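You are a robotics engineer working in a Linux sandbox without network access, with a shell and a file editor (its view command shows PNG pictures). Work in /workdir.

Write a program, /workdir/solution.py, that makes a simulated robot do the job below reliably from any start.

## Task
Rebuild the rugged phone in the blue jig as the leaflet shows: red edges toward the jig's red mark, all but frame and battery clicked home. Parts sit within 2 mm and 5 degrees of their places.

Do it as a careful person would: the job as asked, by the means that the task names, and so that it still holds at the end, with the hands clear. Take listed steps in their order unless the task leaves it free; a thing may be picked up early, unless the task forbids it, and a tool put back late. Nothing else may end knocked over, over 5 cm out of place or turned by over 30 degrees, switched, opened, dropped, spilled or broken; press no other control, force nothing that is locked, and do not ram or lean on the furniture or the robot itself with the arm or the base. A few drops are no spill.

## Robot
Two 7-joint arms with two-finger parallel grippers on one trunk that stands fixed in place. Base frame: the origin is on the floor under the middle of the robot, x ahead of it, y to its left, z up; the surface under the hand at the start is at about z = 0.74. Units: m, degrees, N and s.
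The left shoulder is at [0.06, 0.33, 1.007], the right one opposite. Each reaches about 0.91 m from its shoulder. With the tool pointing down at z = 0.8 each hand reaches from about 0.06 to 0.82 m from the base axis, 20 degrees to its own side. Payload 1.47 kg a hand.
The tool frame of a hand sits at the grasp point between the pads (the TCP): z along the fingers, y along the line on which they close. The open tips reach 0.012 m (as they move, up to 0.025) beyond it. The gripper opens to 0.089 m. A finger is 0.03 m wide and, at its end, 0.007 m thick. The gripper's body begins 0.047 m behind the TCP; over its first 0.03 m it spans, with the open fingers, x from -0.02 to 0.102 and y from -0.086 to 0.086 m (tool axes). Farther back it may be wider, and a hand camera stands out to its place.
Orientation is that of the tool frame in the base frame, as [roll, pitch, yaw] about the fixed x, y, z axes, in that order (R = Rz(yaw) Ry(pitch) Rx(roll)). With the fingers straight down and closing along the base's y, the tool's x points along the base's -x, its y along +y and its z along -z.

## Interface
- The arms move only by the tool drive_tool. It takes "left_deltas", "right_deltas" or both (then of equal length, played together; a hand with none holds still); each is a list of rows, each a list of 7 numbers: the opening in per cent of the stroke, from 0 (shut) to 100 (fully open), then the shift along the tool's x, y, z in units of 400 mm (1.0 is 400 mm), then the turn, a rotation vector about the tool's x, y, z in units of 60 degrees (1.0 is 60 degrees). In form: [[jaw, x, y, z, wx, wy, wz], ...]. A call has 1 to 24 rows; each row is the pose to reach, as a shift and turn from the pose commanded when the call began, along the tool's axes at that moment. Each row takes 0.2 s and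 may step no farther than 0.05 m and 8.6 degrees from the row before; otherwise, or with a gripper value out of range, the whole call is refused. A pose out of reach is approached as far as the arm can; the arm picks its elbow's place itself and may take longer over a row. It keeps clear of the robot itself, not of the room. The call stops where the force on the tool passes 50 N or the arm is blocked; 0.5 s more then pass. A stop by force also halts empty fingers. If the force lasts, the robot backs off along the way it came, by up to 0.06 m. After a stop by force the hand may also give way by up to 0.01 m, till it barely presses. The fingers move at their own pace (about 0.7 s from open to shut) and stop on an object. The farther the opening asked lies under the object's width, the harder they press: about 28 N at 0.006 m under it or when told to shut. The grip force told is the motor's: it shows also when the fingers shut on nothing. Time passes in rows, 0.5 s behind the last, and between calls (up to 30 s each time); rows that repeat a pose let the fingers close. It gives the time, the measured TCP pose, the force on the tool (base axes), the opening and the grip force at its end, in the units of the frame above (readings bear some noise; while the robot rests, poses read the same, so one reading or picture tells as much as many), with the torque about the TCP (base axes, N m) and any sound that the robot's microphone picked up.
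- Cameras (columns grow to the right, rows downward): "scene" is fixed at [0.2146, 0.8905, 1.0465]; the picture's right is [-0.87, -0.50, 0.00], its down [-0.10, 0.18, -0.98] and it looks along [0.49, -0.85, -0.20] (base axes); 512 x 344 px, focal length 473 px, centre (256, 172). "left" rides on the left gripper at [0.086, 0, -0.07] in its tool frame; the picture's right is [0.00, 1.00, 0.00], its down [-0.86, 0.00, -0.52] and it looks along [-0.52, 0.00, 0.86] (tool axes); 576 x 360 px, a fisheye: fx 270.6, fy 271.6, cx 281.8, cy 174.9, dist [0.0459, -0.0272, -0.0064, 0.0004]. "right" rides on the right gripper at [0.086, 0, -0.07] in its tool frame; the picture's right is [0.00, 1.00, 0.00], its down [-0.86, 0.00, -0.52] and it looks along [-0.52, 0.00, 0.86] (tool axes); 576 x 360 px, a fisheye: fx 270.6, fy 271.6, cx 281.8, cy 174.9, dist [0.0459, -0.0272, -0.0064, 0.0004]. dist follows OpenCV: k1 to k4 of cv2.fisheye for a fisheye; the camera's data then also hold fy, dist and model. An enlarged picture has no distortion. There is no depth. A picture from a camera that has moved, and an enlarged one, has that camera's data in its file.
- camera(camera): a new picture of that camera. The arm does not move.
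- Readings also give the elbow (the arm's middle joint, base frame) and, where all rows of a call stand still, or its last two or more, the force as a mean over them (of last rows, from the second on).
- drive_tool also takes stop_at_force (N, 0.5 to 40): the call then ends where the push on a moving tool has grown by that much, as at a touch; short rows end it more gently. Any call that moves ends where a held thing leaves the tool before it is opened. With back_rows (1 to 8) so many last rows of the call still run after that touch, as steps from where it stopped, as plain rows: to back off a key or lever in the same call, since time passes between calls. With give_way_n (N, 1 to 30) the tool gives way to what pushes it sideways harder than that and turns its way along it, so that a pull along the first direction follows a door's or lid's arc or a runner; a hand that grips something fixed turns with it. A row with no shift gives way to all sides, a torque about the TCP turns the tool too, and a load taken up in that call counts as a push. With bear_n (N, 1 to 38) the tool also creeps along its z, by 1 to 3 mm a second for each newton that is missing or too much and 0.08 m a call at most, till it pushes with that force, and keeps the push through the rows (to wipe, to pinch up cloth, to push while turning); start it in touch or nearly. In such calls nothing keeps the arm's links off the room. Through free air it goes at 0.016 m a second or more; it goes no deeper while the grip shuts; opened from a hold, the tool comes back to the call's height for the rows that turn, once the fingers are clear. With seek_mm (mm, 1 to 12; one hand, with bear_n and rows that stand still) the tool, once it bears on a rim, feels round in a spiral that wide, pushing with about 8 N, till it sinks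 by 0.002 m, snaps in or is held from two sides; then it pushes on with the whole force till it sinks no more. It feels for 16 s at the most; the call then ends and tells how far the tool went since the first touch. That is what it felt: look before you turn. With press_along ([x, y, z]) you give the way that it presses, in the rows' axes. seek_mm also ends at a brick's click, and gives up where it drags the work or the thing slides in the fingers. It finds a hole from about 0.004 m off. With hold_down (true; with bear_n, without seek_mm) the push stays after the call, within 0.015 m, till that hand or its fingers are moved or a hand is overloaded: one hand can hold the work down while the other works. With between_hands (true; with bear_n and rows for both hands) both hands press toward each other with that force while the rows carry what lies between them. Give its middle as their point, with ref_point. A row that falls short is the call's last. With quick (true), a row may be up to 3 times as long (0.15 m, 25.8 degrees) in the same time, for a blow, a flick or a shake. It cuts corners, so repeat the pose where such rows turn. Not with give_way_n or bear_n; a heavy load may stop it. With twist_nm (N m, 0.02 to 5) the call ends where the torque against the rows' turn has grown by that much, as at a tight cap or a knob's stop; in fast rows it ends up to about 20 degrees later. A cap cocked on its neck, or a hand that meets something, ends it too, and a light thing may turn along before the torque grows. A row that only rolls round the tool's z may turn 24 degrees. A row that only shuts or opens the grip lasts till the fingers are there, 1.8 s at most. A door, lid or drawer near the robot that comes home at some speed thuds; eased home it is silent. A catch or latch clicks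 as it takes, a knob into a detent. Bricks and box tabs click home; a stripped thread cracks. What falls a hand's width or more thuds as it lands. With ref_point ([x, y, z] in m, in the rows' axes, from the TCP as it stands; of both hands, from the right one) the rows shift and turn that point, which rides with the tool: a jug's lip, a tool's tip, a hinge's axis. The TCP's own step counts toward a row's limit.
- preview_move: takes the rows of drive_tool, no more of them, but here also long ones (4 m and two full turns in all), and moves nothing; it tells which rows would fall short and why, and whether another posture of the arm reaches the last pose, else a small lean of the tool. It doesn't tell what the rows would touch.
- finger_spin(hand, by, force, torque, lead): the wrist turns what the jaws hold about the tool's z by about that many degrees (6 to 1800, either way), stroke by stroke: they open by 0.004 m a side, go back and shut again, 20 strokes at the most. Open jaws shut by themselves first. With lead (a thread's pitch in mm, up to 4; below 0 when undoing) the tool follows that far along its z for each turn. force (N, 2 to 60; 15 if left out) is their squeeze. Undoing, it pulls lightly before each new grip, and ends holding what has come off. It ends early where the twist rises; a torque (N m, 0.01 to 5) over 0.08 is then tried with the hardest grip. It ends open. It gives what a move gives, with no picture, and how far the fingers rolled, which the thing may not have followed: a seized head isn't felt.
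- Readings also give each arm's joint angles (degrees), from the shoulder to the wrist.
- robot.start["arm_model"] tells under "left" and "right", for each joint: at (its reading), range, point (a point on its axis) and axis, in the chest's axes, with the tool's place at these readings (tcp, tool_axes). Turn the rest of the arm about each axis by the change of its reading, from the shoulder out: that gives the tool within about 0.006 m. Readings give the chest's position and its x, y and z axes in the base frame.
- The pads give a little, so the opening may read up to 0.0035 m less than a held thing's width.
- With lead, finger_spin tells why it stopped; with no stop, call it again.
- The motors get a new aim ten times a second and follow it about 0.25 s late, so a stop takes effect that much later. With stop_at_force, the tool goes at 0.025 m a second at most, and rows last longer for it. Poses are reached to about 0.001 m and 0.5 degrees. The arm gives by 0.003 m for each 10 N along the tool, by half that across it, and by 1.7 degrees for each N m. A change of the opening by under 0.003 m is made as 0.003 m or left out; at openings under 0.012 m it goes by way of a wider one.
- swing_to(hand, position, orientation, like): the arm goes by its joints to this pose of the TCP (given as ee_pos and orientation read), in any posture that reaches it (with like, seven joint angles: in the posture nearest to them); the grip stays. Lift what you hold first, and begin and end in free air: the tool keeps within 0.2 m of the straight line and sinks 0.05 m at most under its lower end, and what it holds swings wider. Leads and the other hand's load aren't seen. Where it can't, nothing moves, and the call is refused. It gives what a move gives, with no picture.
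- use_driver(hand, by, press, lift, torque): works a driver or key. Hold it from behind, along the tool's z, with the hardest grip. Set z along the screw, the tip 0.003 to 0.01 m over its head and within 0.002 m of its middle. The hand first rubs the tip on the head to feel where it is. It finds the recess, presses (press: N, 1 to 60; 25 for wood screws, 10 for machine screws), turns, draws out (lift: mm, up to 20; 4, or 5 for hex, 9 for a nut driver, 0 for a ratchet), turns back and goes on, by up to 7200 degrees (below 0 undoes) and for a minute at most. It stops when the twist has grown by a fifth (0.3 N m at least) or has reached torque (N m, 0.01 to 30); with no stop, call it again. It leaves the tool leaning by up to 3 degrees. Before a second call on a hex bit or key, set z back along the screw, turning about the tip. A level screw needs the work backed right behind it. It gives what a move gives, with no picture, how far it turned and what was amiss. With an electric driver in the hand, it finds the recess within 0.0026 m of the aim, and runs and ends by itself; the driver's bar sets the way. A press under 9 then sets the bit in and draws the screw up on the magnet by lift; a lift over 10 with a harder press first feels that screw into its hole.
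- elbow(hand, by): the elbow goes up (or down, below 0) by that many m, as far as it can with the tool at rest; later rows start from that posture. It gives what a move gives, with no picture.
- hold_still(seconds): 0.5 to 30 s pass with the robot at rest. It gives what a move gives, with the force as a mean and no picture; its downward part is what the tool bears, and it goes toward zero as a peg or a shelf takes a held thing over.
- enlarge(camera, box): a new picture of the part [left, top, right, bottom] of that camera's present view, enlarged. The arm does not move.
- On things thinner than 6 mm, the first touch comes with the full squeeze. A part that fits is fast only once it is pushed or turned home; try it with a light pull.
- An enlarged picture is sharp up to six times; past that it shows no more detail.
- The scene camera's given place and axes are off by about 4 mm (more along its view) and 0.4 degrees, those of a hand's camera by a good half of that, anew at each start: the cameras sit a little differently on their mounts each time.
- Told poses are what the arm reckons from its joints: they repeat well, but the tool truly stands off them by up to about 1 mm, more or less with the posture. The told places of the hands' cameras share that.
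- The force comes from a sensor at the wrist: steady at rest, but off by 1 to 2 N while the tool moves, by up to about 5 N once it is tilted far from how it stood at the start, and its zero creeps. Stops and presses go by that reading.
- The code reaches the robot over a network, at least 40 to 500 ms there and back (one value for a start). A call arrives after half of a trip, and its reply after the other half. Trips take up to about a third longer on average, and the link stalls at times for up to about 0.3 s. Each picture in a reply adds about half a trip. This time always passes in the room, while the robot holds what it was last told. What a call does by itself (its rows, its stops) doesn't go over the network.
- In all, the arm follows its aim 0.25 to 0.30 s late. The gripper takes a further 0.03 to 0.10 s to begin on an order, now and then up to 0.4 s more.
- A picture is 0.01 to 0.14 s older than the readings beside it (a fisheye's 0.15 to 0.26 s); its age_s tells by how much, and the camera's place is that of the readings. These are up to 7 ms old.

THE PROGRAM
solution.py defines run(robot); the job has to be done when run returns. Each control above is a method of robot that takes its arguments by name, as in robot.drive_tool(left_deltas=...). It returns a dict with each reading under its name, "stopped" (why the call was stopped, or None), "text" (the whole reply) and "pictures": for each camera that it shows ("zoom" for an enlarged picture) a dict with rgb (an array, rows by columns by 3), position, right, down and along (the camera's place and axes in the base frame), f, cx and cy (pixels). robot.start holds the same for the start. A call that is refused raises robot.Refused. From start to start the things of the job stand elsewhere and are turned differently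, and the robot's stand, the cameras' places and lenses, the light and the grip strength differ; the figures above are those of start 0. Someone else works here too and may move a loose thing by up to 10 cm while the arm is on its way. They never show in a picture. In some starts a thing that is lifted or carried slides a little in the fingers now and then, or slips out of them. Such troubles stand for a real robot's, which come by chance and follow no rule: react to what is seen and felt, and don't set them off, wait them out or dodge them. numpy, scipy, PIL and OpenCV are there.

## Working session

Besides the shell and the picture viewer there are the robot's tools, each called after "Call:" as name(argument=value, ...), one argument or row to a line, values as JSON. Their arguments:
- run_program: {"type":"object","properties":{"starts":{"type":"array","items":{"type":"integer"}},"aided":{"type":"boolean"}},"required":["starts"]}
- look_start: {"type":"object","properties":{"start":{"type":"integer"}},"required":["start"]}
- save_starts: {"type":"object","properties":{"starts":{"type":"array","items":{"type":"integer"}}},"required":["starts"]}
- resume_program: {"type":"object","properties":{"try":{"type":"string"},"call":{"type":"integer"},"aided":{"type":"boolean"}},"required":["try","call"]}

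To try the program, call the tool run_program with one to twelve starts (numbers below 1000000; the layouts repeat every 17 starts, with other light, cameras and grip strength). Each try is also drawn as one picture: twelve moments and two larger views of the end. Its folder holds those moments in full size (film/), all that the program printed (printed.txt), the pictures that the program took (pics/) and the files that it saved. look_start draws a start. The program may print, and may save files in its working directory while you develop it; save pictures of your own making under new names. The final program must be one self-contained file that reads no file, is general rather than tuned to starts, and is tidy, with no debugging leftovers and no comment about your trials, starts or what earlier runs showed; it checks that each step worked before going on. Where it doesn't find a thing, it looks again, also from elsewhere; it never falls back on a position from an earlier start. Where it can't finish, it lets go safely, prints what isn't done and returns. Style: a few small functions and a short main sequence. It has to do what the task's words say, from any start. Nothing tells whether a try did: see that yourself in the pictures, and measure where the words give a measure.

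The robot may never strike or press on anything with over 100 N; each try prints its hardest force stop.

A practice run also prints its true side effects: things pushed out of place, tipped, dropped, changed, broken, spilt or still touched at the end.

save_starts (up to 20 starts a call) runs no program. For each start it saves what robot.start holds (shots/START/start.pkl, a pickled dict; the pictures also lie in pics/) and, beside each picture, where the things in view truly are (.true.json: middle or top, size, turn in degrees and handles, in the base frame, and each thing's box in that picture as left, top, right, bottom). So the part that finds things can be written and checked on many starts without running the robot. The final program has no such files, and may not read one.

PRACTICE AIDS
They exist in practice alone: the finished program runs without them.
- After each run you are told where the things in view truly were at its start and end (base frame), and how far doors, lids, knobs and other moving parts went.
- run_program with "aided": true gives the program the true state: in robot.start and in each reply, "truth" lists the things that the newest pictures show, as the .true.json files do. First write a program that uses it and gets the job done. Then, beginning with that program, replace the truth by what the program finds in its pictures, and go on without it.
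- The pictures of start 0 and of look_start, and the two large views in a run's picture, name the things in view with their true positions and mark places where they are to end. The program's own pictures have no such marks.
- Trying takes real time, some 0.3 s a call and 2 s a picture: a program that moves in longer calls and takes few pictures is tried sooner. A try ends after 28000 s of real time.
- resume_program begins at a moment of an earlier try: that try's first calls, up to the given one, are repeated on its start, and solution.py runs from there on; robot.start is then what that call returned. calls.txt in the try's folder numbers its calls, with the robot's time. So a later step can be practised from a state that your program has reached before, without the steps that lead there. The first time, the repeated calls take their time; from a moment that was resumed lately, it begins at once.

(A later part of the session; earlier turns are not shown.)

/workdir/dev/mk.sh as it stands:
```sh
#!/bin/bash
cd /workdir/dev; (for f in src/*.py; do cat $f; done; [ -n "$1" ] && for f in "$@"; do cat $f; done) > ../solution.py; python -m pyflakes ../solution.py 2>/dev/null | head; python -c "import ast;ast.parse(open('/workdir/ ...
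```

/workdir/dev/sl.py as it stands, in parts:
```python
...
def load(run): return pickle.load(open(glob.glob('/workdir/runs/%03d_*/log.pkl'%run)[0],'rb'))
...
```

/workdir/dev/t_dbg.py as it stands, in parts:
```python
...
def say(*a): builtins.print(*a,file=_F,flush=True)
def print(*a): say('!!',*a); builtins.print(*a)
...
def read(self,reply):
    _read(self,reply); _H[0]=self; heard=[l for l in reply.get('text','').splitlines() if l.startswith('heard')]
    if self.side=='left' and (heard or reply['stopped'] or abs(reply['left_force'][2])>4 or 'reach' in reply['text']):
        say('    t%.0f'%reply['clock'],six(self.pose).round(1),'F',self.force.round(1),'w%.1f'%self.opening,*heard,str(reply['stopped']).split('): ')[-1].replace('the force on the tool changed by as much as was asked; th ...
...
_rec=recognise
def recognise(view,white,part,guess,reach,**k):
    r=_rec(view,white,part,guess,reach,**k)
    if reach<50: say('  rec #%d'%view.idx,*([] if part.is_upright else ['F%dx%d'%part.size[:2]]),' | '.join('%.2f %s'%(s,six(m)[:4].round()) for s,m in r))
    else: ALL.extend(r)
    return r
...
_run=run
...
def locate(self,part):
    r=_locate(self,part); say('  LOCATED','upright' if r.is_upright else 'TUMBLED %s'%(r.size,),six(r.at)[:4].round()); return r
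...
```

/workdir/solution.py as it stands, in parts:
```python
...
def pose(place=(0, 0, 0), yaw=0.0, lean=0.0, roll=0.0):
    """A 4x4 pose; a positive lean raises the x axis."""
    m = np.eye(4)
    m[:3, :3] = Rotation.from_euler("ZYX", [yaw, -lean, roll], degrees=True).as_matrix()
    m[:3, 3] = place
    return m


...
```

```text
    for score, seen in self.sightings(view, part, pose((*spot, height), yaw), 90, keep=3) if seen.at[0, 3] < depth]
                       ~~~~~~~~~~~~~~^^^^^^^^^^^^^^^^^^^^^^^^^^^^^^^^^^^^^^^^^^^^^^^^^^^^
  File "solution.py", line 648, in sightings
    found = [(score, replace(part, at=at)) for score, at in recognise(view, self.white, part, guess, reach, keep)]
                                                            ~~~~~~~~~^^^^^^^^^^^^^^^^^^^^^^^^^^^^^^^^^^^^^^^^^^^^
TypeError: recognise() takes 5 positional arguments but 6 were given

start 3: the program crashed; ended at 48 s after 38 calls; force stops 0; side effects: none; picture: runs/052_start3/film.png
truly, at the start (base frame, m): screen frame middle [0.628, 0.201, 0.744], turned -92.0 degrees; thick battery middle [0.692, 0.048, 0.755], turned -83.0 degrees; logic board middle [0.518, 0.028, 0.753], turned -83.0 degrees; charging board middle [0.603, 0.038, 0.753], turned -83.0 degrees; main camera middle [0.484, 0.419, 0.754], turned -96.0 degrees; wide camera middle [0.479, 0.367, 0.754], turned -96.0 degrees; earpiece middle [0.54, 0.413, 0.754], turned -96.0 degrees; large shield middle [0.535, 0.362, 0.753], turned -96.0 degrees; small shield middle [0.596, 0.407, 0.753], turned -96.0 degrees; loudspeaker middle [0.59, 0.356, 0.754], turned -96.0 degrees; vibration motor middle [0.652, 0.401, 0.754], turned -96.0 degrees; back shell middle [0.721, 0.193,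 0.747], turned -81.0 degrees; lens cover middle [0.646, 0.35, 0.753], turned -96.0 degrees; finger sensor middle [0.707, 0.396, 0.753], turned -96.0 degrees; card hatch middle [0.702, 0.344, 0.753], turned -96.0 degrees; microscope head middle [0.564, -0.085, 0.8], turned -90.0 degrees
truly, at the end (base frame, m): screen frame middle [0.628, 0.201, 0.744], turned -92.0 degrees; thick battery middle [0.692, 0.048, 0.755], turned -83.0 degrees; logic board middle [0.518, 0.028, 0.753], turned -83.0 degrees; charging board middle [0.603, 0.038, 0.753], turned -83.0 degrees; main camera middle [0.484, 0.419, 0.754], turned -96.0 degrees; wide camera middle [0.479, 0.367, 0.754], turned -96.0 degrees; earpiece middle [0.54, 0.413, 0.754], turned -96.0 degrees; large shield middle [0.535, 0.362, 0.753], turned -96.0 degrees; small shield middle [0.596, 0.407, 0.753], turned -96.0 degrees; loudspeaker middle [0.59, 0.356, 0.754], turned -96.0 degrees; back shell middle [0.721, 0.193, 0.747], turned -81.0 degrees; lens cover middle [0.646, 0.35, 0.753], turned -96.0 degrees; finger sensor middle [0.707, 0.396, 0.753], turned -96.0 degrees; card hatch middle [0.702, 0.344, 0.753], turned -96.0 degrees; screw pot middle [0.63, 0.497, 0.752], turned -90.0 degrees; screw pot middle [0.568, 0.497, 0.752], turned -90.0 degrees
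Traceback (most recent call last):
  File "solution.py", line 1119, in run
    try: _run(robot)
         ~~~~^^^^^^^
  File "solution.py", line 1043, in run
    persist(bench, bench.jig, bench.calibrate)
    ~~~~~~~^^^^^^^^^^^^^^^^^^^^^^^^^^^^^^^^^^^
  File "solution.py", line 1177, in persist
    try: _pers(bench,part,step)
         ~~~~~^^^^^^^^^^^^^^^^^
  File "solution.py", line 1132, in persist
    return _persist(bench,part,step)
  File "solution.py", line 1033, in persist
    return step()
  File "solution.py", line 719, in calibrate
    jig.at = self.locate(jig).at
             ~~~~~~~~~~~^^^^^
  File "solution.py", line 1140, in locate
    r=_locate(self,part); say('  LOCATED','upright' if r.is_upright else 'TUMBLED %s'%(r.size,),six(r.at)[:4].round()); return r
  File "solution.py", line 684, in locate
    score, seen = max((max(score + 0.15, 0.48) if known else score, seen), self.inspect(part, self.likely(part)), key=first)
                                                                                              ~~~~~~~~~~~^^^^^^
  File "solution.py", line 1093, in likely
    ALL.clear(); r=_likely(self,part); say('  rec all',' | '.join('%.2f %s'%(s,six(m)[:4].round()) for s,m in sorted(ALL,key=lambda q:-q[0]) if any(m is x for x in r))); return r
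                   ~~~~~~~^^^^^^^^^^^
  File "solution.py", line 663, in likely
    for score, seen in self.sightings(view, part, pose((*spot, height), yaw), 90, keep=3) if seen.at[0, 3] < depth]
                       ~~~~~~~~~~~~~~^^^^^^^^^^^^^^^^^^^^^^^^^^^^^^^^^^^^^^^^^^^^^^^^^^^^
  File "solution.py", line 648, in sightings
    found = [(score, replace(part, at=at)) for score, at in recognise(view, self.white, part, guess, reach, keep)]
                                                            ~~~~~~~~~^^^^^^^^^^^^^^^^^^^^^^^^^^^^^^^^^^^^^^^^^^^^
TypeError: recognise() takes 5 positional arguments but 6 were given

start 4: the program crashed; ended at 61 s after 38 calls; force stops 0; side effects: none; picture: runs/052_start4/film.png
truly, at the start (base frame, m): screen frame middle [0.644, 0.23, 0.744], turned -94.0 degrees; thick battery middle [0.682, 0.026, 0.755], turned -94.0 degrees; logic board middle [0.508, 0.038, 0.753], turned -94.0 degrees; charging board middle [0.593, 0.032, 0.753], turned -94.0 degrees; main camera middle [0.439, 0.416, 0.754], turned -91.0 degrees; wide camera middle [0.438, 0.364, 0.754], turned -91.0 degrees; earpiece middle [0.495, 0.415, 0.754], turned -91.0 degrees; large shield middle [0.494, 0.363, 0.753], turned -91.0 degrees; small shield middle [0.551, 0.414, 0.753], turned -91.0 degrees; loudspeaker middle [0.55, 0.362, 0.754], turned -91.0 degrees; vibration motor middle [0.607, 0.413, 0.754], turned -91.0 degrees; back shell middle [0.737, 0.209, 0.747], turned -86.0 degrees; lens cover middle [0.606, 0.361, 0.753], turned -91.0 degrees; finger sensor middle [0.663, 0.412, 0.753], turned -91.0 degrees; card hatch middle [0.662, 0.36, 0.753], turned -91.0 degrees; screw pot middle [0.506, 0.497, 0.752],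 turned -90.0 degrees
truly, at the end (base frame, m): screen frame middle [0.644, 0.23, 0.744], turned -94.0 degrees; thick battery middle [0.682, 0.026, 0.755], turned -94.0 degrees; logic board middle [0.508, 0.038, 0.753], turned -94.0 degrees; charging board middle [0.593, 0.032, 0.753], turned -94.0 degrees; main camera middle [0.439, 0.416, 0.754], turned -91.0 degrees; wide camera middle [0.438, 0.364, 0.754], turned -91.0 degrees; earpiece middle [0.495, 0.415, 0.754], turned -91.0 degrees; large shield middle [0.494, 0.363, 0.753], turned -91.0 degrees; small shield middle [0.551, 0.414, 0.753], turned -91.0 degrees; loudspeaker middle [0.55, 0.362, 0.754], turned -91.0 degrees; vibration motor middle [0.607, 0.413, 0.754], turned -91.0 degrees; back shell middle [0.737, 0.209, 0.747], turned -86.0 degrees; lens cover middle [0.606, 0.361, 0.753], turned -91.0 degrees; finger sensor middle [0.663, 0.412, 0.753], turned -91.0 degrees; card hatch middle [0.662, 0.36, 0.753], turned -91.0 degrees; screw pot middle [0.63, 0.497, 0.752], turned -90.0 degrees
Traceback (most recent call last):
  File "solution.py", line 1119, in run
    try: _run(robot)
         ~~~~^^^^^^^
  File "solution.py", line 1043, in run
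    persist(bench, bench.jig, bench.calibrate)
    ~~~~~~~^^^^^^^^^^^^^^^^^^^^^^^^^^^^^^^^^^^
  File "solution.py", line 1177, in persist
    try: _pers(bench,part,step)
         ~~~~~^^^^^^^^^^^^^^^^^
  File "solution.py", line 1132, in persist
    return _persist(bench,part,step)
  File "solution.py", line 1033, in persist
    return step()
  File "solution.py", line 719, in calibrate
    jig.at = self.locate(jig).at
             ~~~~~~~~~~~^^^^^
  File "solution.py", line 1140, in locate
    r=_locate(self,part); say('  LOCATED','upright' if r.is_upright else 'TUMBLED %s'%(r.size,),six(r.at)[:4].round()); return r
  File "solution.py", line 684, in locate
    score, seen = max((max(score + 0.15, 0.48) if known else score, seen), self.inspect(part, self.likely(part)), key=first)
                                                                                              ~~~~~~~~~~~^^^^^^
  File "solution.py", line 1093, in likely
    ALL.clear(); r=_likely(self,part); say('  rec all',' | '.join('%.2f %s'%(s,six(m)[:4].round()) for s,m in sorted(ALL,key=lambda q:-q[0]) if any(m is x for x in r))); return r
                   ~~~~~~~^^^^^^^^^^^
  File "solution.py", line 663, in likely
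    for score, seen in self.sightings(view, part, pose((*spot, height), yaw), 90, keep=3) if seen.at[0, 3] < depth]
                       ~~~~~~~~~~~~~~^^^^^^^^^^^^^^^^^^^^^^^^^^^^^^^^^^^^^^^^^^^^^^^^^^^^
  File "solution.py", line 648, in sightings
    found = [(score, replace(part, at=at)) for score, at in recognise(view, self.white, part, guess, reach, keep)]
                                                            ~~~~~~~~~^^^^^^^^^^^^^^^^^^^^^^^^^^^^^^^^^^^^^^^^^^^^
TypeError: recognise() takes 5 positional arguments but 6 were given

start 6: the program crashed; ended at 55 s after 38 calls; force stops 0; side effects: none; picture: runs/052_start6/film.png
truly, at the start (base frame, m): screen frame middle [0.418, 0.213, 0.744], turned 59.0 degrees; thick battery middle [0.671, 0.028, 0.755], turned -89.0 degrees; logic board middle [0.496, 0.025, 0.753], turned -89.0 degrees; charging board middle [0.581, 0.026, 0.753], turned -89.0 degrees; main camera middle [0.487, 0.429, 0.754], turned -91.0 degrees; wide camera middle [0.487, 0.377, 0.754], turned -91.0 degrees; earpiece middle [0.543, 0.428, 0.754], turned -91.0 degrees; large shield middle [0.543, 0.376, 0.753], turned -91.0 degrees; small shield middle [0.599, 0.428, 0.753], turned -91.0 degrees; loudspeaker middle [0.599, 0.376, 0.754], turned -91.0 degrees; back shell middle [0.712, 0.249, 0.747], turned -95.0 degrees; lens cover middle [0.655, 0.375, 0.753], turned -91.0 degrees; finger sensor middle [0.711, 0.426, 0.753], turned -91.0 degrees; card hatch middle [0.711, 0.374, 0.753], turned -91.0 degrees; microscope head middle [0.564, -0.085, 0.8], turned -90.0 degrees; narrow parts board middle [0.586, 0.026, 0.745], turned -89.0 degrees
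truly, at the end (base frame, m): screen frame middle [0.418, 0.213, 0.744], turned 59.0 degrees; thick battery middle [0.671, 0.028, 0.755], turned -89.0 degrees; logic board middle [0.496, 0.025, 0.753], turned -89.0 degrees; charging board middle [0.581, 0.026, 0.753], turned -89.0 degrees; main camera middle [0.487, 0.429, 0.754], turned -91.0 degrees; wide camera middle [0.487, 0.377, 0.754], turned -91.0 degrees; earpiece middle [0.543, 0.428, 0.754], turned -91.0 degrees; large shield middle [0.543, 0.376, 0.753], turned -91.0 degrees; small shield middle [0.599, 0.428, 0.753], turned -91.0 degrees; loudspeaker middle [0.599, 0.376, 0.754], turned -91.0 degrees; back shell middle [0.712, 0.249, 0.747], turned -95.0 degrees; lens cover middle [0.655, 0.375, 0.753], turned -91.0 degrees; finger sensor middle [0.711, 0.426, 0.753], turned -91.0 degrees; card hatch middle [0.711, 0.374, 0.753], turned -91.0 degrees; screw pot middle [0.63, 0.497, 0.752], turned -90.0 degrees; screw pot middle [0.568, 0.497, 0.752], turned -90.0 degrees
Traceback (most recent call last):
  File "solution.py", line 1119, in run
    try: _run(robot)
         ~~~~^^^^^^^
  File "solution.py", line 1043, in run
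    persist(bench, bench.jig, bench.calibrate)
    ~~~~~~~^^^^^^^^^^^^^^^^^^^^^^^^^^^^^^^^^^^
  File "solution.py", line 1177, in persist
    try: _pers(bench,part,step)
         ~~~~~^^^^^^^^^^^^^^^^^
  File "solution.py", line 1132, in persist
    return _persist(bench,part,step)
  File "solution.py", line 1033, in persist
    return step()
  File "solution.py", line 719, in calibrate
    jig.at = self.locate(jig).at
             ~~~~~~~~~~~^^^^^
  File "solution.py", line 1140, in locate
    r=_locate(self,part); say('  LOCATED','upright' if r.is_upright else 'TUMBLED %s'%(r.size,),six(r.at)[:4].round()); return r
  File "solution.py", line 684, in locate
    score, seen = max((max(score + 0.15, 0.48) if known else score, seen), self.inspect(part, self.likely(part)), key=first)
                                                                                              ~~~~~~~~~~~^^^^^^
  File "solution.py", line 1093, in likely
    ALL.clear(); r=_likely(self,part); say('  rec all',' | '.join('%.2f %s'%(s,six(m)[:4].round()) for s,m in sorted(ALL,key=lambda q:-q[0]) if any(m is x for x in r))); return r
                   ~~~~~~~^^^^^^^^^^^
  File "solution.py", line 663, in likely
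    for score, seen in self.sightings(view, part, pose((*spot, height), yaw), 90, keep=3) if seen.at[0, 3] < depth]
                       ~~~~~~~~~~~~~~^^^^^^^^^^^^^^^^^^^^^^^^^^^^^^^^^^^^^^^^^^^^^^^^^^^^
  File "solution.py", line 648, in sightings
    found = [(score, replace(part, at=at)) for score, at in recognise(view, self.white, part, guess, reach, keep)]
                                                            ~~~~~~~~~^^^^^^^^^^^^^^^^^^^^^^^^^^^^^^^^^^^^^^^^^^^^
TypeError: recognise() takes 5 positional arguments but 6 were given

start 7: the program crashed; ended at 48 s after 38 calls; force stops 0; side effects: none; picture: runs/052_start7/film.png
truly, at the start (base frame, m): screen frame middle [0.646, 0.206, 0.744], turned 87.0 degrees; thick battery middle [0.709, 0.039, 0.755], turned -91.0 degrees; logic board middle [0.534, 0.041, 0.753], turned -91.0 degrees; charging board middle [0.619, 0.04, 0.753], turned -91.0 degrees; main camera middle [0.502, 0.411, 0.754], turned -91.0 degrees; wide camera middle [0.501, 0.359, 0.754], turned -91.0 degrees; earpiece middle [0.558, 0.41, 0.754], turned -91.0 degrees; large shield middle [0.557, 0.358, 0.753], turned -91.0 degrees; small shield middle [0.614, 0.409, 0.753], turned -91.0 degrees; loudspeaker middle [0.613, 0.357, 0.754], turned -91.0 degrees; vibration motor middle [0.67, 0.407, 0.754], turned -91.0 degrees; back shell middle [0.728, 0.213, 0.747], turned -91.0 degrees; lens cover middle [0.669, 0.356, 0.753], turned -91.0 degrees; finger sensor middle [0.726, 0.406, 0.753], turned -91.0 degrees; card hatch middle [0.725, 0.354, 0.753], turned -91.0 degrees; microscope head middle [0.564, -0.085, 0.8], turned -90.0 degrees
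truly, at the end (base frame, m): screen frame middle [0.646, 0.206, 0.744], turned 87.0 degrees; thick battery middle [0.709, 0.039, 0.755], turned -91.0 degrees; logic board middle [0.534, 0.041, 0.753], turned -91.0 degrees; charging board middle [0.619, 0.04, 0.753], turned -91.0 degrees; main camera middle [0.502, 0.411, 0.754], turned -91.0 degrees; wide camera middle [0.501, 0.359, 0.754], turned -91.0 degrees; earpiece middle [0.558, 0.41, 0.754], turned -91.0 degrees; large shield middle [0.557, 0.358, 0.753], turned -91.0 degrees; small shield middle [0.614, 0.409, 0.753], turned -91.0 degrees; loudspeaker middle [0.613, 0.357, 0.754], turned -91.0 degrees; vibration motor middle [0.67, 0.407, 0.754], turned -91.0 degrees; back shell middle [0.728, 0.213, 0.747], turned -91.0 degrees; lens cover middle [0.669, 0.356, 0.753], turned -91.0 degrees; finger sensor middle [0.726, 0.406, 0.753], turned -91.0 degrees; card hatch middle [0.725, 0.354, 0.753], turned -91.0 degrees; screw pot middle [0.63, 0.497, 0.752], turned -90.0 degrees
Traceback (most recent call last):
  File "solution.py", line 1119, in run
    try: _run(robot)
         ~~~~^^^^^^^
  File "solution.py", line 1043, in run
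    persist(bench, bench.jig, bench.calibrate)
    ~~~~~~~^^^^^^^^^^^^^^^^^^^^^^^^^^^^^^^^^^^
  File "solution.py", line 1177, in persist
    try: _pers(bench,part,step)
         ~~~~~^^^^^^^^^^^^^^^^^
  File "solution.py", line 1132, in persist
    return _persist(bench,part,step)
  File "solution.py", line 1033, in persist
    return step()
  File "solution.py", line 719, in calibrate
    jig.at = self.locate(jig).at
             ~~~~~~~~~~~^^^^^
  File "solution.py", line 1140, in locate
    r=_locate(self,part); say('  LOCATED','upright' if r.is_upright else 'TUMBLED %s'%(r.size,),six(r.at)[:4].round()); return r
  File "solution.py", line 684, in locate
    score, seen = max((max(score + 0.15, 0.48) if known else score, seen), self.inspect(part, self.likely(part)), key=first)
                                                                                              ~~~~~~~~~~~^^^^^^
  File "solution.py", line 1093, in likely
    ALL.clear(); r=_likely(self,part); say('  rec all',' | '.join('%.2f %s'%(s,six(m)[:4].round()) for s,m in sorted(ALL,key=lambda q:-q[0]) if any(m is x for x in r))); return r
                   ~~~~~~~^^^^^^^^^^^
  File "solution.py", line 663, in likely
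    for score, seen in self.sightings(view, part, pose((*spot, height), yaw), 90, keep=3) if seen.at[0, 3] < depth]
                       ~~~~~~~~~~~~~~^^^^^^^^^^^^^^^^^^^^^^^^^^^^^^^^^^^^^^^^^^^^^^^^^^^^
  File "solution.py", line 648, in sightings
    found = [(score, replace(part, at=at)) for score, at in recognise(view, self.white, part, guess, reach, keep)]
                                                            ~~~~~~~~~^^^^^^^^^^^^^^^^^^^^^^^^^^^^^^^^^^^^^^^^^^^^
TypeError: recognise() takes 5 positional arguments but 6 were given

start 8: the program crashed; ended at 48 s after 38 calls; force stops 0; side effects: none; picture: runs/052_start8/film.png
truly, at the start (base frame, m): screen frame middle [0.694, 0.241, 0.744], turned -80.0 degrees; thick battery middle [0.772, 0.087, 0.755], turned -86.0 degrees; logic board middle [0.597, 0.074, 0.753], turned -86.0 degrees; charging board middle [0.682, 0.08, 0.753], turned -86.0 degrees; main camera middle [0.562, 0.483, 0.754], turned -92.0 degrees; wide camera middle [0.56, 0.431, 0.754], turned -92.0 degrees; earpiece middle [0.618, 0.482, 0.754], turned -92.0 degrees; large shield middle [0.616, 0.43, 0.753], turned -92.0 degrees; small shield middle [0.674, 0.48, 0.753], turned -92.0 degrees; loudspeaker middle [0.672, 0.428, 0.754], turned -92.0 degrees; back shell middle [0.796, 0.277, 0.747], turned -96.0 degrees; lens cover middle [0.728, 0.426, 0.753], turned -92.0 degrees; finger sensor middle [0.786, 0.477, 0.753], turned -92.0 degrees; card hatch middle [0.784, 0.425, 0.753], turned -92.0 degrees; microscope head middle [0.614, -0.035, 0.8], turned -90.0 degrees; stage clip middle [0.374, -0.12, 0.759], turned 180.0 degrees
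truly, at the end (base frame, m): screen frame middle [0.694, 0.241, 0.744], turned -80.0 degrees; thick battery middle [0.772, 0.087, 0.755], turned -86.0 degrees; logic board middle [0.597, 0.074, 0.753], turned -86.0 degrees; charging board middle [0.682, 0.08, 0.753], turned -86.0 degrees; main camera middle [0.562, 0.483, 0.754], turned -92.0 degrees; wide camera middle [0.56, 0.431, 0.754], turned -92.0 degrees; earpiece middle [0.618, 0.482, 0.754], turned -92.0 degrees; large shield middle [0.616, 0.43, 0.753], turned -92.0 degrees; small shield middle [0.674, 0.48, 0.753], turned -92.0 degrees; loudspeaker middle [0.672, 0.428, 0.754], turned -92.0 degrees; vibration motor middle [0.73, 0.478, 0.754], turned -92.0 degrees; back shell middle [0.796, 0.277, 0.747], turned -96.0 degrees; lens cover middle [0.728, 0.426, 0.753], turned -92.0 degrees; finger sensor middle [0.786, 0.477, 0.753], turned -92.0 degrees; card hatch middle [0.784, 0.425, 0.753], turned -92.0 degrees; screw pot middle [0.618, 0.547, 0.752], turned -90.0 degrees
Traceback (most recent call last):
  File "solution.py", line 1119, in run
    try: _run(robot)
         ~~~~^^^^^^^
  File "solution.py", line 1043, in run
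    persist(bench, bench.jig, bench.calibrate)
    ~~~~~~~^^^^^^^^^^^^^^^^^^^^^^^^^^^^^^^^^^^
  File "solution.py", line 1177, in persist
    try: _pers(bench,part,step)
         ~~~~~^^^^^^^^^^^^^^^^^
  File "solution.py", line 1132, in persist
    return _persist(bench,part,step)
  File "solution.py", line 1033, in persist
    return step()
  File "solution.py", line 719, in calibrate
    jig.at = self.locate(jig).at
             ~~~~~~~~~~~^^^^^
  File "solution.py", line 1140, in locate
    r=_locate(self,part); say('  LOCATED','upright' if r.is_upright else 'TUMBLED %s'%(r.size,),six(r.at)[:4].round()); return r
  File "solution.py", line 684, in locate
    score, seen = max((max(score + 0.15, 0.48) if known else score, seen), self.inspect(part, self.likely(part)), key=first)
                                                                                              ~~~~~~~~~~~^^^^^^
  File "solution.py", line 1093, in likely
    ALL.clear(); r=_likely(self,part); say('  rec all',' | '.join('%.2f %s'%(s,six(m)[:4].round()) for s,m in sorted(ALL,key=lambda q:-q[0]) if any(m is x for x in r))); return r
                   ~~~~~~~^^^^^^^^^^^
  File "solution.py", line 663, in likely
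    for score, seen in self.sightings(view, part, pose((*spot, height), yaw), 90, keep=3) if seen.at[0, 3] < depth]
                       ~~~~~~~~~~~~~~^^^^^^^^^^^^^^^^^^^^^^^^^^^^^^^^^^^^^^^^^^^^^^^^^^^^
  File "solution.py", line 648, in sightings
    found = [(score, replace(part, at=at)) for score, at in recognise(view, self.white, part, guess, reach, keep)]
                                                            ~~~~~~~~~^^^^^^^^^^^^^^^^^^^^^^^^^^^^^^^^^^^^^^^^^^^^
TypeError: recognise() takes 5 positional arguments but 6 were given

start 10: the program crashed; ended at 48 s after 38 calls; force stops 0; side effects: none; picture: runs/052_start10/film.png
truly, at the start (base frame, m): screen frame middle [0.689, 0.241, 0.744], turned -85.0 degrees; thick battery middle [0.708, 0.096, 0.755], turned -91.0 degrees; logic board middle [0.533, 0.099, 0.753], turned -91.0 degrees; charging board middle [0.618, 0.098, 0.753], turned -91.0 degrees; main camera middle [0.561, 0.487, 0.754], turned -90.0 degrees; wide camera middle [0.561, 0.435, 0.754], turned -90.0 degrees; earpiece middle [0.617, 0.487, 0.754], turned -90.0 degrees; large shield middle [0.617, 0.435, 0.753], turned -90.0 degrees; small shield middle [0.673, 0.487, 0.753], turned -90.0 degrees; loudspeaker middle [0.673, 0.435, 0.754], turned -90.0 degrees; back shell middle [0.778, 0.296, 0.747], turned 91.0 degrees; lens cover middle [0.729, 0.436, 0.753], turned -90.0 degrees; finger sensor middle [0.785, 0.488, 0.753], turned -90.0 degrees; card hatch middle [0.785, 0.436, 0.753], turned -90.0 degrees; microscope head middle [0.614, -0.035, 0.8], turned -90.0 degrees; screw pot middle [0.556, 0.547, 0.752], turned -90.0 degrees
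truly, at the end (base frame, m): screen frame middle [0.689, 0.241, 0.744], turned -85.0 degrees; thick battery middle [0.708, 0.096, 0.755], turned -91.0 degrees; logic board middle [0.533, 0.099, 0.753], turned -91.0 degrees; charging board middle [0.618, 0.098, 0.753], turned -91.0 degrees; main camera middle [0.561, 0.487, 0.754], turned -90.0 degrees; wide camera middle [0.561, 0.435, 0.754], turned -90.0 degrees; earpiece middle [0.617, 0.487, 0.754], turned -90.0 degrees; large shield middle [0.617, 0.435, 0.753], turned -90.0 degrees; small shield middle [0.673, 0.487, 0.753], turned -90.0 degrees; loudspeaker middle [0.673, 0.435, 0.754], turned -90.0 degrees; vibration motor middle [0.729, 0.488, 0.754], turned -90.0 degrees; back shell middle [0.778, 0.296, 0.747], turned 91.0 degrees; lens cover middle [0.729, 0.436, 0.753], turned -90.0 degrees; finger sensor middle [0.785, 0.488, 0.753], turned -90.0 degrees; card hatch middle [0.785, 0.436, 0.753], turned -90.0 degrees; screw pot middle [0.618, 0.547, 0.752], turned -90.0 degrees
Traceback (most recent call last):
  File "solution.py", line 1119, in run
    try: _run(robot)
         ~~~~^^^^^^^
  File "solution.py", line 1043, in run
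    persist(bench, bench.jig, bench.calibrate)
    ~~~~~~~^^^^^^^^^^^^^^^^^^^^^^^^^^^^^^^^^^^
  File "solution.py", line 1177, in persist
    try: _pers(bench,part,step)
         ~~~~~^^^^^^^^^^^^^^^^^
  File "solution.py", line 1132, in persist
    return _persist(bench,part,step)
  File "solution.py", line 1033, in persist
    return step()
  File "solution.py", line 719, in calibrate
    jig.at = self.locate(jig).at
             ~~~~~~~~~~~^^^^^
  File "solution.py", line 1140, in locate
    r=_locate(self,part); say('  LOCATED','upright' if r.is_upright else 'TUMBLED %s'%(r.size,),six(r.at)[:4].round()); return r
  File "solution.py", line 684, in locate
    score, seen = max((max(score + 0.15, 0.48) if known else score, seen), self.inspect(part, self.likely(part)), key=first)
                                                                                              ~~~~~~~~~~~^^^^^^
  File "solution.py", line 1093, in likely
    ALL.clear(); r=_likely(self,part); say('  rec all',' | '.join('%.2f %s'%(s,six(m)[:4].round()) for s,m in sorted(ALL,key=lambda q:-q[0]) if any(m is x for x in r))); return r
                   ~~~~~~~^^^^^^^^^^^
  File "solution.py", line 663, in likely
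    for score, seen in self.sightings(view, part, pose((*spot, height), yaw), 90, keep=3) if seen.at[0, 3] < depth]
                       ~~~~~~~~~~~~~~^^^^^^^^^^^^^^^^^^^^^^^^^^^^^^^^^^^^^^^^^^^^^^^^^^^^
  File "solution.py", line 648, in sightings
    found = [(score, replace(part, at=at)) for score, at in recognise(view, self.white, part, guess, reach, keep)]
                                                            ~~~~~~~~~^^^^^^^^^^^^^^^^^^^^^^^^^^^^^^^^^^^^^^^^^^^^
TypeError: recognise() takes 5 positional arguments but 6 were given

start 13: the program crashed; ended at 49 s after 38 calls; force stops 0; side effects: none; picture: runs/052_start13/film.png
truly, at the start (base frame, m): screen frame middle [0.636, 0.182, 0.744], turned -93.0 degrees; thick battery middle [0.616, 0.034, 0.755], turned -89.0 degrees; logic board middle [0.441, 0.03, 0.753], turned -89.0 degrees; charging board middle [0.526, 0.032, 0.753], turned -89.0 degrees; main camera middle [0.491, 0.395, 0.754], turned -83.0 degrees; wide camera middle [0.497, 0.344, 0.754], turned -83.0 degrees; earpiece middle [0.546, 0.403, 0.754], turned -83.0 degrees; large shield middle [0.553, 0.351, 0.753], turned -83.0 degrees; small shield middle [0.602, 0.41, 0.753], turned -83.0 degrees; loudspeaker middle [0.609, 0.358, 0.754], turned -83.0 degrees; vibration motor middle [0.657, 0.417, 0.754], turned -83.0 degrees; back shell middle [0.732, 0.2, 0.747], turned -92.0 degrees; lens cover middle [0.664, 0.365, 0.753], turned -83.0 degrees; finger sensor middle [0.713, 0.424, 0.753], turned -83.0 degrees; card hatch middle [0.72, 0.372, 0.753], turned -83.0 degrees; microscope head middle [0.564, -0.085, 0.8], turned -90.0 degrees
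truly, at the end (base frame, m): screen frame middle [0.636, 0.182, 0.744], turned -93.0 degrees; thick battery middle [0.616, 0.034, 0.755], turned -89.0 degrees; logic board middle [0.441, 0.03, 0.753], turned -89.0 degrees; charging board middle [0.526, 0.032, 0.753], turned -89.0 degrees; main camera middle [0.491, 0.395, 0.754], turned -83.0 degrees; wide camera middle [0.497, 0.344, 0.754], turned -83.0 degrees; earpiece middle [0.546, 0.403, 0.754], turned -83.0 degrees; large shield middle [0.553, 0.351, 0.753], turned -83.0 degrees; small shield middle [0.602, 0.41, 0.753], turned -83.0 degrees; loudspeaker middle [0.609, 0.358, 0.754], turned -83.0 degrees; vibration motor middle [0.657, 0.417, 0.754], turned -83.0 degrees; back shell middle [0.732, 0.2, 0.747], turned -92.0 degrees; lens cover middle [0.664, 0.365, 0.753], turned -83.0 degrees; finger sensor middle [0.713, 0.424, 0.753], turned -83.0 degrees; card hatch middle [0.72, 0.372, 0.753], turned -83.0 degrees; screw pot middle [0.63, 0.497, 0.752], turned -90.0 degrees
Traceback (most recent call last):
  File "solution.py", line 1119, in run
    try: _run(robot)
         ~~~~^^^^^^^
  File "solution.py", line 1043, in run
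    persist(bench, bench.jig, bench.calibrate)
    ~~~~~~~^^^^^^^^^^^^^^^^^^^^^^^^^^^^^^^^^^^
  File "solution.py", line 1177, in persist
    try: _pers(bench,part,step)
         ~~~~~^^^^^^^^^^^^^^^^^
  File "solution.py", line 1132, in persist
    return _persist(bench,part,step)
  File "solution.py", line 1033, in persist
    return step()
  File "solution.py", line 719, in calibrate
    jig.at = self.locate(jig).at
             ~~~~~~~~~~~^^^^^
  File "solution.py", line 1140, in locate
    r=_locate(self,part); say('  LOCATED','upright' if r.is_upright else 'TUMBLED %s'%(r.size,),six(r.at)[:4].round()); return r
  File "solution.py", line 684, in locate
    score, seen = max((max(score + 0.15, 0.48) if known else score, seen), self.inspect(part, self.likely(part)), key=first)
                                                                                              ~~~~~~~~~~~^^^^^^
  File "solution.py", line 1093, in likely
    ALL.clear(); r=_likely(self,part); say('  rec all',' | '.join('%.2f %s'%(s,six(m)[:4].round()) for s,m in sorted(ALL,key=lambda q:-q[0]) if any(m is x for x in r))); return r
                   ~~~~~~~^^^^^^^^^^^
  File "solution.py", line 663, in likely
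    for score, seen in self.sightings(view, part, pose((*spot, height), yaw), 90, keep=3) if seen.at[0, 3] < depth]
                       ~~~~~~~~~~~~~~^^^^^^^^^^^^^^^^^^^^^^^^^^^^^^^^^^^^^^^^^^^^^^^^^^^^
  File "solution.py", line 648, in sightings
    found = [(score, replace(part, at=at)) for score, at in recognise(view, self.white, part, guess, reach, keep)]
                                                            ~~~~~~~~~^^^^^^^^^^^^^^^^^^^^^^^^^^^^^^^^^^^^^^^^^^^^
TypeError: recognise() takes 5 positional arguments but 6 were given

start 14: the program crashed; ended at 58 s after 38 calls; force stops 0; side effects: none; picture: runs/052_start14/film.png
truly, at the start (base frame, m): screen frame middle [0.735, 0.202, 0.744], turned 89.0 degrees; thick battery middle [0.805, 0.02, 0.755], turned -90.0 degrees; logic board middle [0.63, 0.02, 0.753], turned -90.0 degrees; charging board middle [0.715, 0.02, 0.753], turned -90.0 degrees; main camera middle [0.603, 0.406, 0.754], turned -90.0 degrees; wide camera middle [0.604, 0.354, 0.754], turned -90.0 degrees; earpiece middle [0.659, 0.406, 0.754], turned -90.0 degrees; large shield middle [0.66, 0.354, 0.753], turned -90.0 degrees; small shield middle [0.715, 0.406, 0.753], turned -90.0 degrees; loudspeaker middle [0.716, 0.354, 0.754], turned -90.0 degrees; back shell middle [0.827, 0.19, 0.747], turned 95.0 degrees; lens cover middle [0.772, 0.355, 0.753], turned -90.0 degrees; card hatch middle [0.828, 0.355, 0.753], turned -90.0 degrees; screw pot middle [0.606, 0.497, 0.752], turned -90.0 degrees; pot lid middle [0.575, 0.55, 0.744], turned -90.0 degrees; pot lid middle [0.636, 0.55, 0.744], turned -90.0 degrees
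truly, at the end (base frame, m): screen frame middle [0.735, 0.202, 0.744], turned 89.0 degrees; thick battery middle [0.805, 0.02, 0.755], turned -90.0 degrees; logic board middle [0.63, 0.02, 0.753], turned -90.0 degrees; charging board middle [0.715, 0.02, 0.753], turned -90.0 degrees; main camera middle [0.603, 0.406, 0.754], turned -90.0 degrees; wide camera middle [0.604, 0.354, 0.754], turned -90.0 degrees; earpiece middle [0.659, 0.406, 0.754], turned -90.0 degrees; large shield middle [0.66, 0.354, 0.753], turned -90.0 degrees; small shield middle [0.715, 0.406, 0.753], turned -90.0 degrees; loudspeaker middle [0.716, 0.354, 0.754], turned -90.0 degrees; vibration motor middle [0.771, 0.407, 0.754], turned -90.0 degrees; back shell middle [0.827, 0.19, 0.747], turned 95.0 degrees; lens cover middle [0.772, 0.355, 0.753], turned -90.0 degrees; finger sensor middle [0.827, 0.407, 0.753], turned -90.0 degrees; card hatch middle [0.828, 0.355, 0.753], turned -90.0 degrees; screw pot middle [0.606, 0.497, 0.752], turned -90.0 degrees
Traceback (most recent call last):
  File "solution.py", line 1119, in run
    try: _run(robot)
         ~~~~^^^^^^^
  File "solution.py", line 1043, in run
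    persist(bench, bench.jig, bench.calibrate)
    ~~~~~~~^^^^^^^^^^^^^^^^^^^^^^^^^^^^^^^^^^^
  File "solution.py", line 1177, in persist
    try: _pers(bench,part,step)
         ~~~~~^^^^^^^^^^^^^^^^^
  File "solution.py", line 1132, in persist
    return _persist(bench,part,step)
  File "solution.py", line 1033, in persist
    return step()
  File "solution.py", line 719, in calibrate
    jig.at = self.locate(jig).at
             ~~~~~~~~~~~^^^^^
  File "solution.py", line 1140, in locate
    r=_locate(self,part); say('  LOCATED','upright' if r.is_upright else 'TUMBLED %s'%(r.size,),six(r.at)[:4].round()); return r
  File "solution.py", line 684, in locate
    score, seen = max((max(score + 0.15, 0.48) if known else score, seen), self.inspect(part, self.likely(part)), key=first)
                                                                                              ~~~~~~~~~~~^^^^^^
  File "solution.py", line 1093, in likely
    ALL.clear(); r=_likely(self,part); say('  rec all',' | '.join('%.2f %s'%(s,six(m)[:4].round()) for s,m in sorted(ALL,key=lambda q:-q[0]) if any(m is x for x in r))); return r
                   ~~~~~~~^^^^^^^^^^^
  File "solution.py", line 663, in likely
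    for score, seen in self.sightings(view, part, pose((*spot, height), yaw), 90, keep=3) if seen.at[0, 3] < depth]
                       ~~~~~~~~~~~~~~^^^^^^^^^^^^^^^^^^^^^^^^^^^^^^^^^^^^^^^^^^^^^^^^^^^^
  File "solution.py", line 648, in sightings
    found = [(score, replace(part, at=at)) for score, at in recognise(view, self.white, part, guess, reach, keep)]
                                                            ~~~~~~~~~^^^^^^^^^^^^^^^^^^^^^^^^^^^^^^^^^^^^^^^^^^^^
TypeError: recognise() takes 5 positional arguments but 6 were given

start 16: the program crashed; ended at 56 s after 38 calls; force stops 0; side effects: none; picture: runs/052_start16/film.png
truly, at the start (base frame, m): screen frame middle [0.388, 0.239, 0.744], turned 96.0 degrees; thick battery middle [0.631, 0.069, 0.755], turned -90.0 degrees; logic board middle [0.456, 0.069, 0.753], turned -90.0 degrees; charging board middle [0.541, 0.069, 0.753], turned -90.0 degrees; main camera middle [0.503, 0.469, 0.754], turned -92.0 degrees; wide camera middle [0.502, 0.417, 0.754], turned -92.0 degrees; earpiece middle [0.559, 0.467, 0.754], turned -92.0 degrees; large shield middle [0.558, 0.415, 0.753], turned -92.0 degrees; small shield middle [0.615, 0.465, 0.753], turned -92.0 degrees; loudspeaker middle [0.614, 0.413, 0.754], turned -92.0 degrees; back shell middle [0.691, 0.222, 0.747], turned -5.0 degrees; lens cover middle [0.67, 0.412, 0.753], turned -92.0 degrees; card hatch middle [0.726, 0.41, 0.753], turned -92.0 degrees; microscope head middle [0.564, -0.035, 0.8], turned -90.0 degrees; screw pot middle [0.506, 0.547, 0.752], turned -90.0 degrees; pot lid middle [0.475, 0.6, 0.744], turned -90.0 degrees
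truly, at the end (base frame, m): screen frame middle [0.388, 0.239, 0.744], turned 96.0 degrees; thick battery middle [0.631, 0.069, 0.755], turned -90.0 degrees; logic board middle [0.456, 0.069, 0.753], turned -90.0 degrees; charging board middle [0.541, 0.069, 0.753], turned -90.0 degrees; main camera middle [0.503, 0.469, 0.754], turned -92.0 degrees; wide camera middle [0.502, 0.417, 0.754], turned -92.0 degrees; earpiece middle [0.559, 0.467, 0.754], turned -92.0 degrees; large shield middle [0.558, 0.415, 0.753], turned -92.0 degrees; small shield middle [0.615, 0.465, 0.753], turned -92.0 degrees; loudspeaker middle [0.614, 0.413, 0.754], turned -92.0 degrees; back shell middle [0.691, 0.222, 0.747], turned -5.0 degrees; lens cover middle [0.67, 0.412, 0.753], turned -92.0 degrees; finger sensor middle [0.727, 0.462, 0.753], turned -92.0 degrees; card hatch middle [0.726, 0.41, 0.753], turned -92.0 degrees; screw pot middle [0.63, 0.547, 0.752], turned -90.0 degrees; screw pot middle [0.568, 0.547, 0.752], turned -90.0 degrees
Traceback (most recent call last):
  File "solution.py", line 1119, in run
    try: _run(robot)
         ~~~~^^^^^^^
  File "solution.py", line 1043, in run
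    persist(bench, bench.jig, bench.calibrate)
    ~~~~~~~^^^^^^^^^^^^^^^^^^^^^^^^^^^^^^^^^^^
  File "solution.py", line 1177, in persist
    try: _pers(bench,part,step)
         ~~~~~^^^^^^^^^^^^^^^^^
  File "solution.py", line 1132, in persist
    return _persist(bench,part,step)
  File "solution.py", line 1033, in persist
    return step()
  File "solution.py", line 719, in calibrate
    jig.at = self.locate(jig).at
             ~~~~~~~~~~~^^^^^
  File "solution.py", line 1140, in locate
    r=_locate(self,part); say('  LOCATED','upright' if r.is_upright else 'TUMBLED %s'%(r.size,),six(r.at)[:4].round()); return r
  File "solution.py", line 684, in locate
    score, seen = max((max(score + 0.15, 0.48) if known else score, seen), self.inspect(part, self.likely(part)), key=first)
                                                                                              ~~~~~~~~~~~^^^^^^
  File "solution.py", line 1093, in likely
    ALL.clear(); r=_likely(self,part); say('  rec all',' | '.join('%.2f %s'%(s,six(m)[:4].round()) for s,m in sorted(ALL,key=lambda q:-q[0]) if any(m is x for x in r))); return r
                   ~~~~~~~^^^^^^^^^^^
  File "solution.py", line 663, in likely
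    for score, seen in self.sightings(view, part, pose((*spot, height), yaw), 90, keep=3) if seen.at[0, 3] < depth]
                       ~~~~~~~~~~~~~~^^^^^^^^^^^^^^^^^^^^^^^^^^^^^^^^^^^^^^^^^^^^^^^^^^^^
  File "solution.py", line 648, in sightings
    found = [(score, replace(part, at=at)) for score, at in recognise(view, self.white, part, guess, reach, keep)]
                                                            ~~~~~~~~~^^^^^^^^^^^^^^^^^^^^^^^^^^^^^^^^^^^^^^^^^^^^
TypeError: recognise() takes 5 positional arguments but 6 were given
```

```bash
cd /workdir/dev; python - <<'E'
s=open('t_dbg.py').read()
s=s.replace("def recognise(view,white,part,guess,reach,**k):\n    r=_rec(view,white,part,guess,reach,**k)","def recognise(view,white,part,guess,reach,*a,**k):\n    r=_rec(view,white,part,guess,reach,*a,**k)")
s=s.replace("    try: _run(robot)\n","    try: _run(robot)\n    except Exception as e:\n        import traceback; say(traceback.format_exc()); builtins.print('CRASH',repr(e)[:150])\n")
open('t_dbg.py','w').write(s)
E
./mk.sh t_dbg.py t_drop.py; mkdir -p /tmp/smoke; cat > smoke.py <<'E'
import os,pickle,numpy as np,cv2,sys
from scipy.spatial.transform import Rotation as Rot
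os.chdir('/tmp/smoke'); G={}; exec(open('/workdir/solution.py').read(),G)
L=pickle.load(open('/workdir/runs/049_start43/log.pkl','rb'))
class Fake:
    class Refused(Exception): pass
    def __init__(s):
        s.start=pickle.load(open('/workdir/shots/0/start.pkl','rb')); s.r=dict(s.start); s.r.update(stopped=None,text=''); s.n=0; s.pool=list(range(0,24))
    def camera(s,camera): return s.start
    def T(s,h):
        m=np.eye(4); m[:3,3]=s.r[h+'_ee_pos']; m[:3,:3]=Rot.from_euler('xyz',s.r[h+'_orientation'],degrees=True).as_matrix(); return m
    def drive_tool(s,**k):
        h='left' if 'left_deltas' in k else 'right'; rows=k[h+'_deltas']; r=np.array(rows[-1]); d=np.eye(4); d[:3,3]=r[1:4]*.4; d[:3,:3]=Rot.from_rotvec(r[4:]*60,degrees=True).as_matrix()
        stop=k.get('stop_at_force')==2.5
        if stop: d[:3,3]*=4/max(np.linalg.norm(d[:3,3])*1000,4)
        m=s.T(h)@d; s.r=dict(s.r); s.r[h+'_ee_pos']=m[:3,3].tolist(); s.r[h+'_orientation']=Rot.from_matrix(m[:3,:3]).as_euler('xyz',degrees=True).tolist()
        w=r[0]*.00089; hold=0.003<w<0.008; s.r[h+'_grip_width']=w+.007*hold; s.r[h+'_grasp_force']=20*hold; s.r['stopped']='x' if stop else None; return s.r
    def swing_to(s,hand,position,orientation,like): s.r=dict(s.r,left_ee_pos=position,left_orientation=orientation); return s.r
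    def enlarge(s,camera,box):
        d=L[s.pool[s.n%len(s.pool)]]; s.n+=1; c=d['camera']
        return dict(pictures=dict(zoom=dict(rgb=cv2.imdecode(d['rgb'],1),f=d['f'],cx=d['centre'][0]+.5,cy=d['centre'][1]+.5,position=c[:3,3]/1000,right=c[:3,0],down=c[:3,1],along=c[:3,2])))
R=Fake(); b=G['Bench'](R); pose=G['pose']
R.pool=list(range(17)); b.jig.at=b.locate(b.jig).at; b.heights={True:752,False:752}
p=G['parts']()[13]; p.at=pose((437,205,744),90); p.tried=[]; R.pool=[134]; b.free_spot=lambda: np.array([437,205,740.])
G['WHO']=lambda p:False
try: G['fetch'](b,p)
except G['Trouble'] as e: print('trouble',e)
E
python smoke.py 2>&1 | tail -5; grep -c . /tmp/smoke/dbg.txt; grep "LOCATED\|^ [a-z]" /tmp/smoke/dbg.txt | cut -c1-60 | head -14
```

```text
trouble it does not lie loose where it was seen
20
  LOCATED upright [574. 259. 752.  90.]
  LOCATED TUMBLED (13, 13, 4.5) [437. 205. 744.  90.]
 loosen finger sensor t0 J [-60. -39.  42. 129.  25.  83. 15
 stage finger sensor t0 J [-60. -39.  42. 129.  25.  83. 152
 pick finger sensor t0 J [-60. -39.  42. 129.  25.  83. 152.
 feel_height finger sensor t0 J [-60. -39.  42. 129.  25.  8
```

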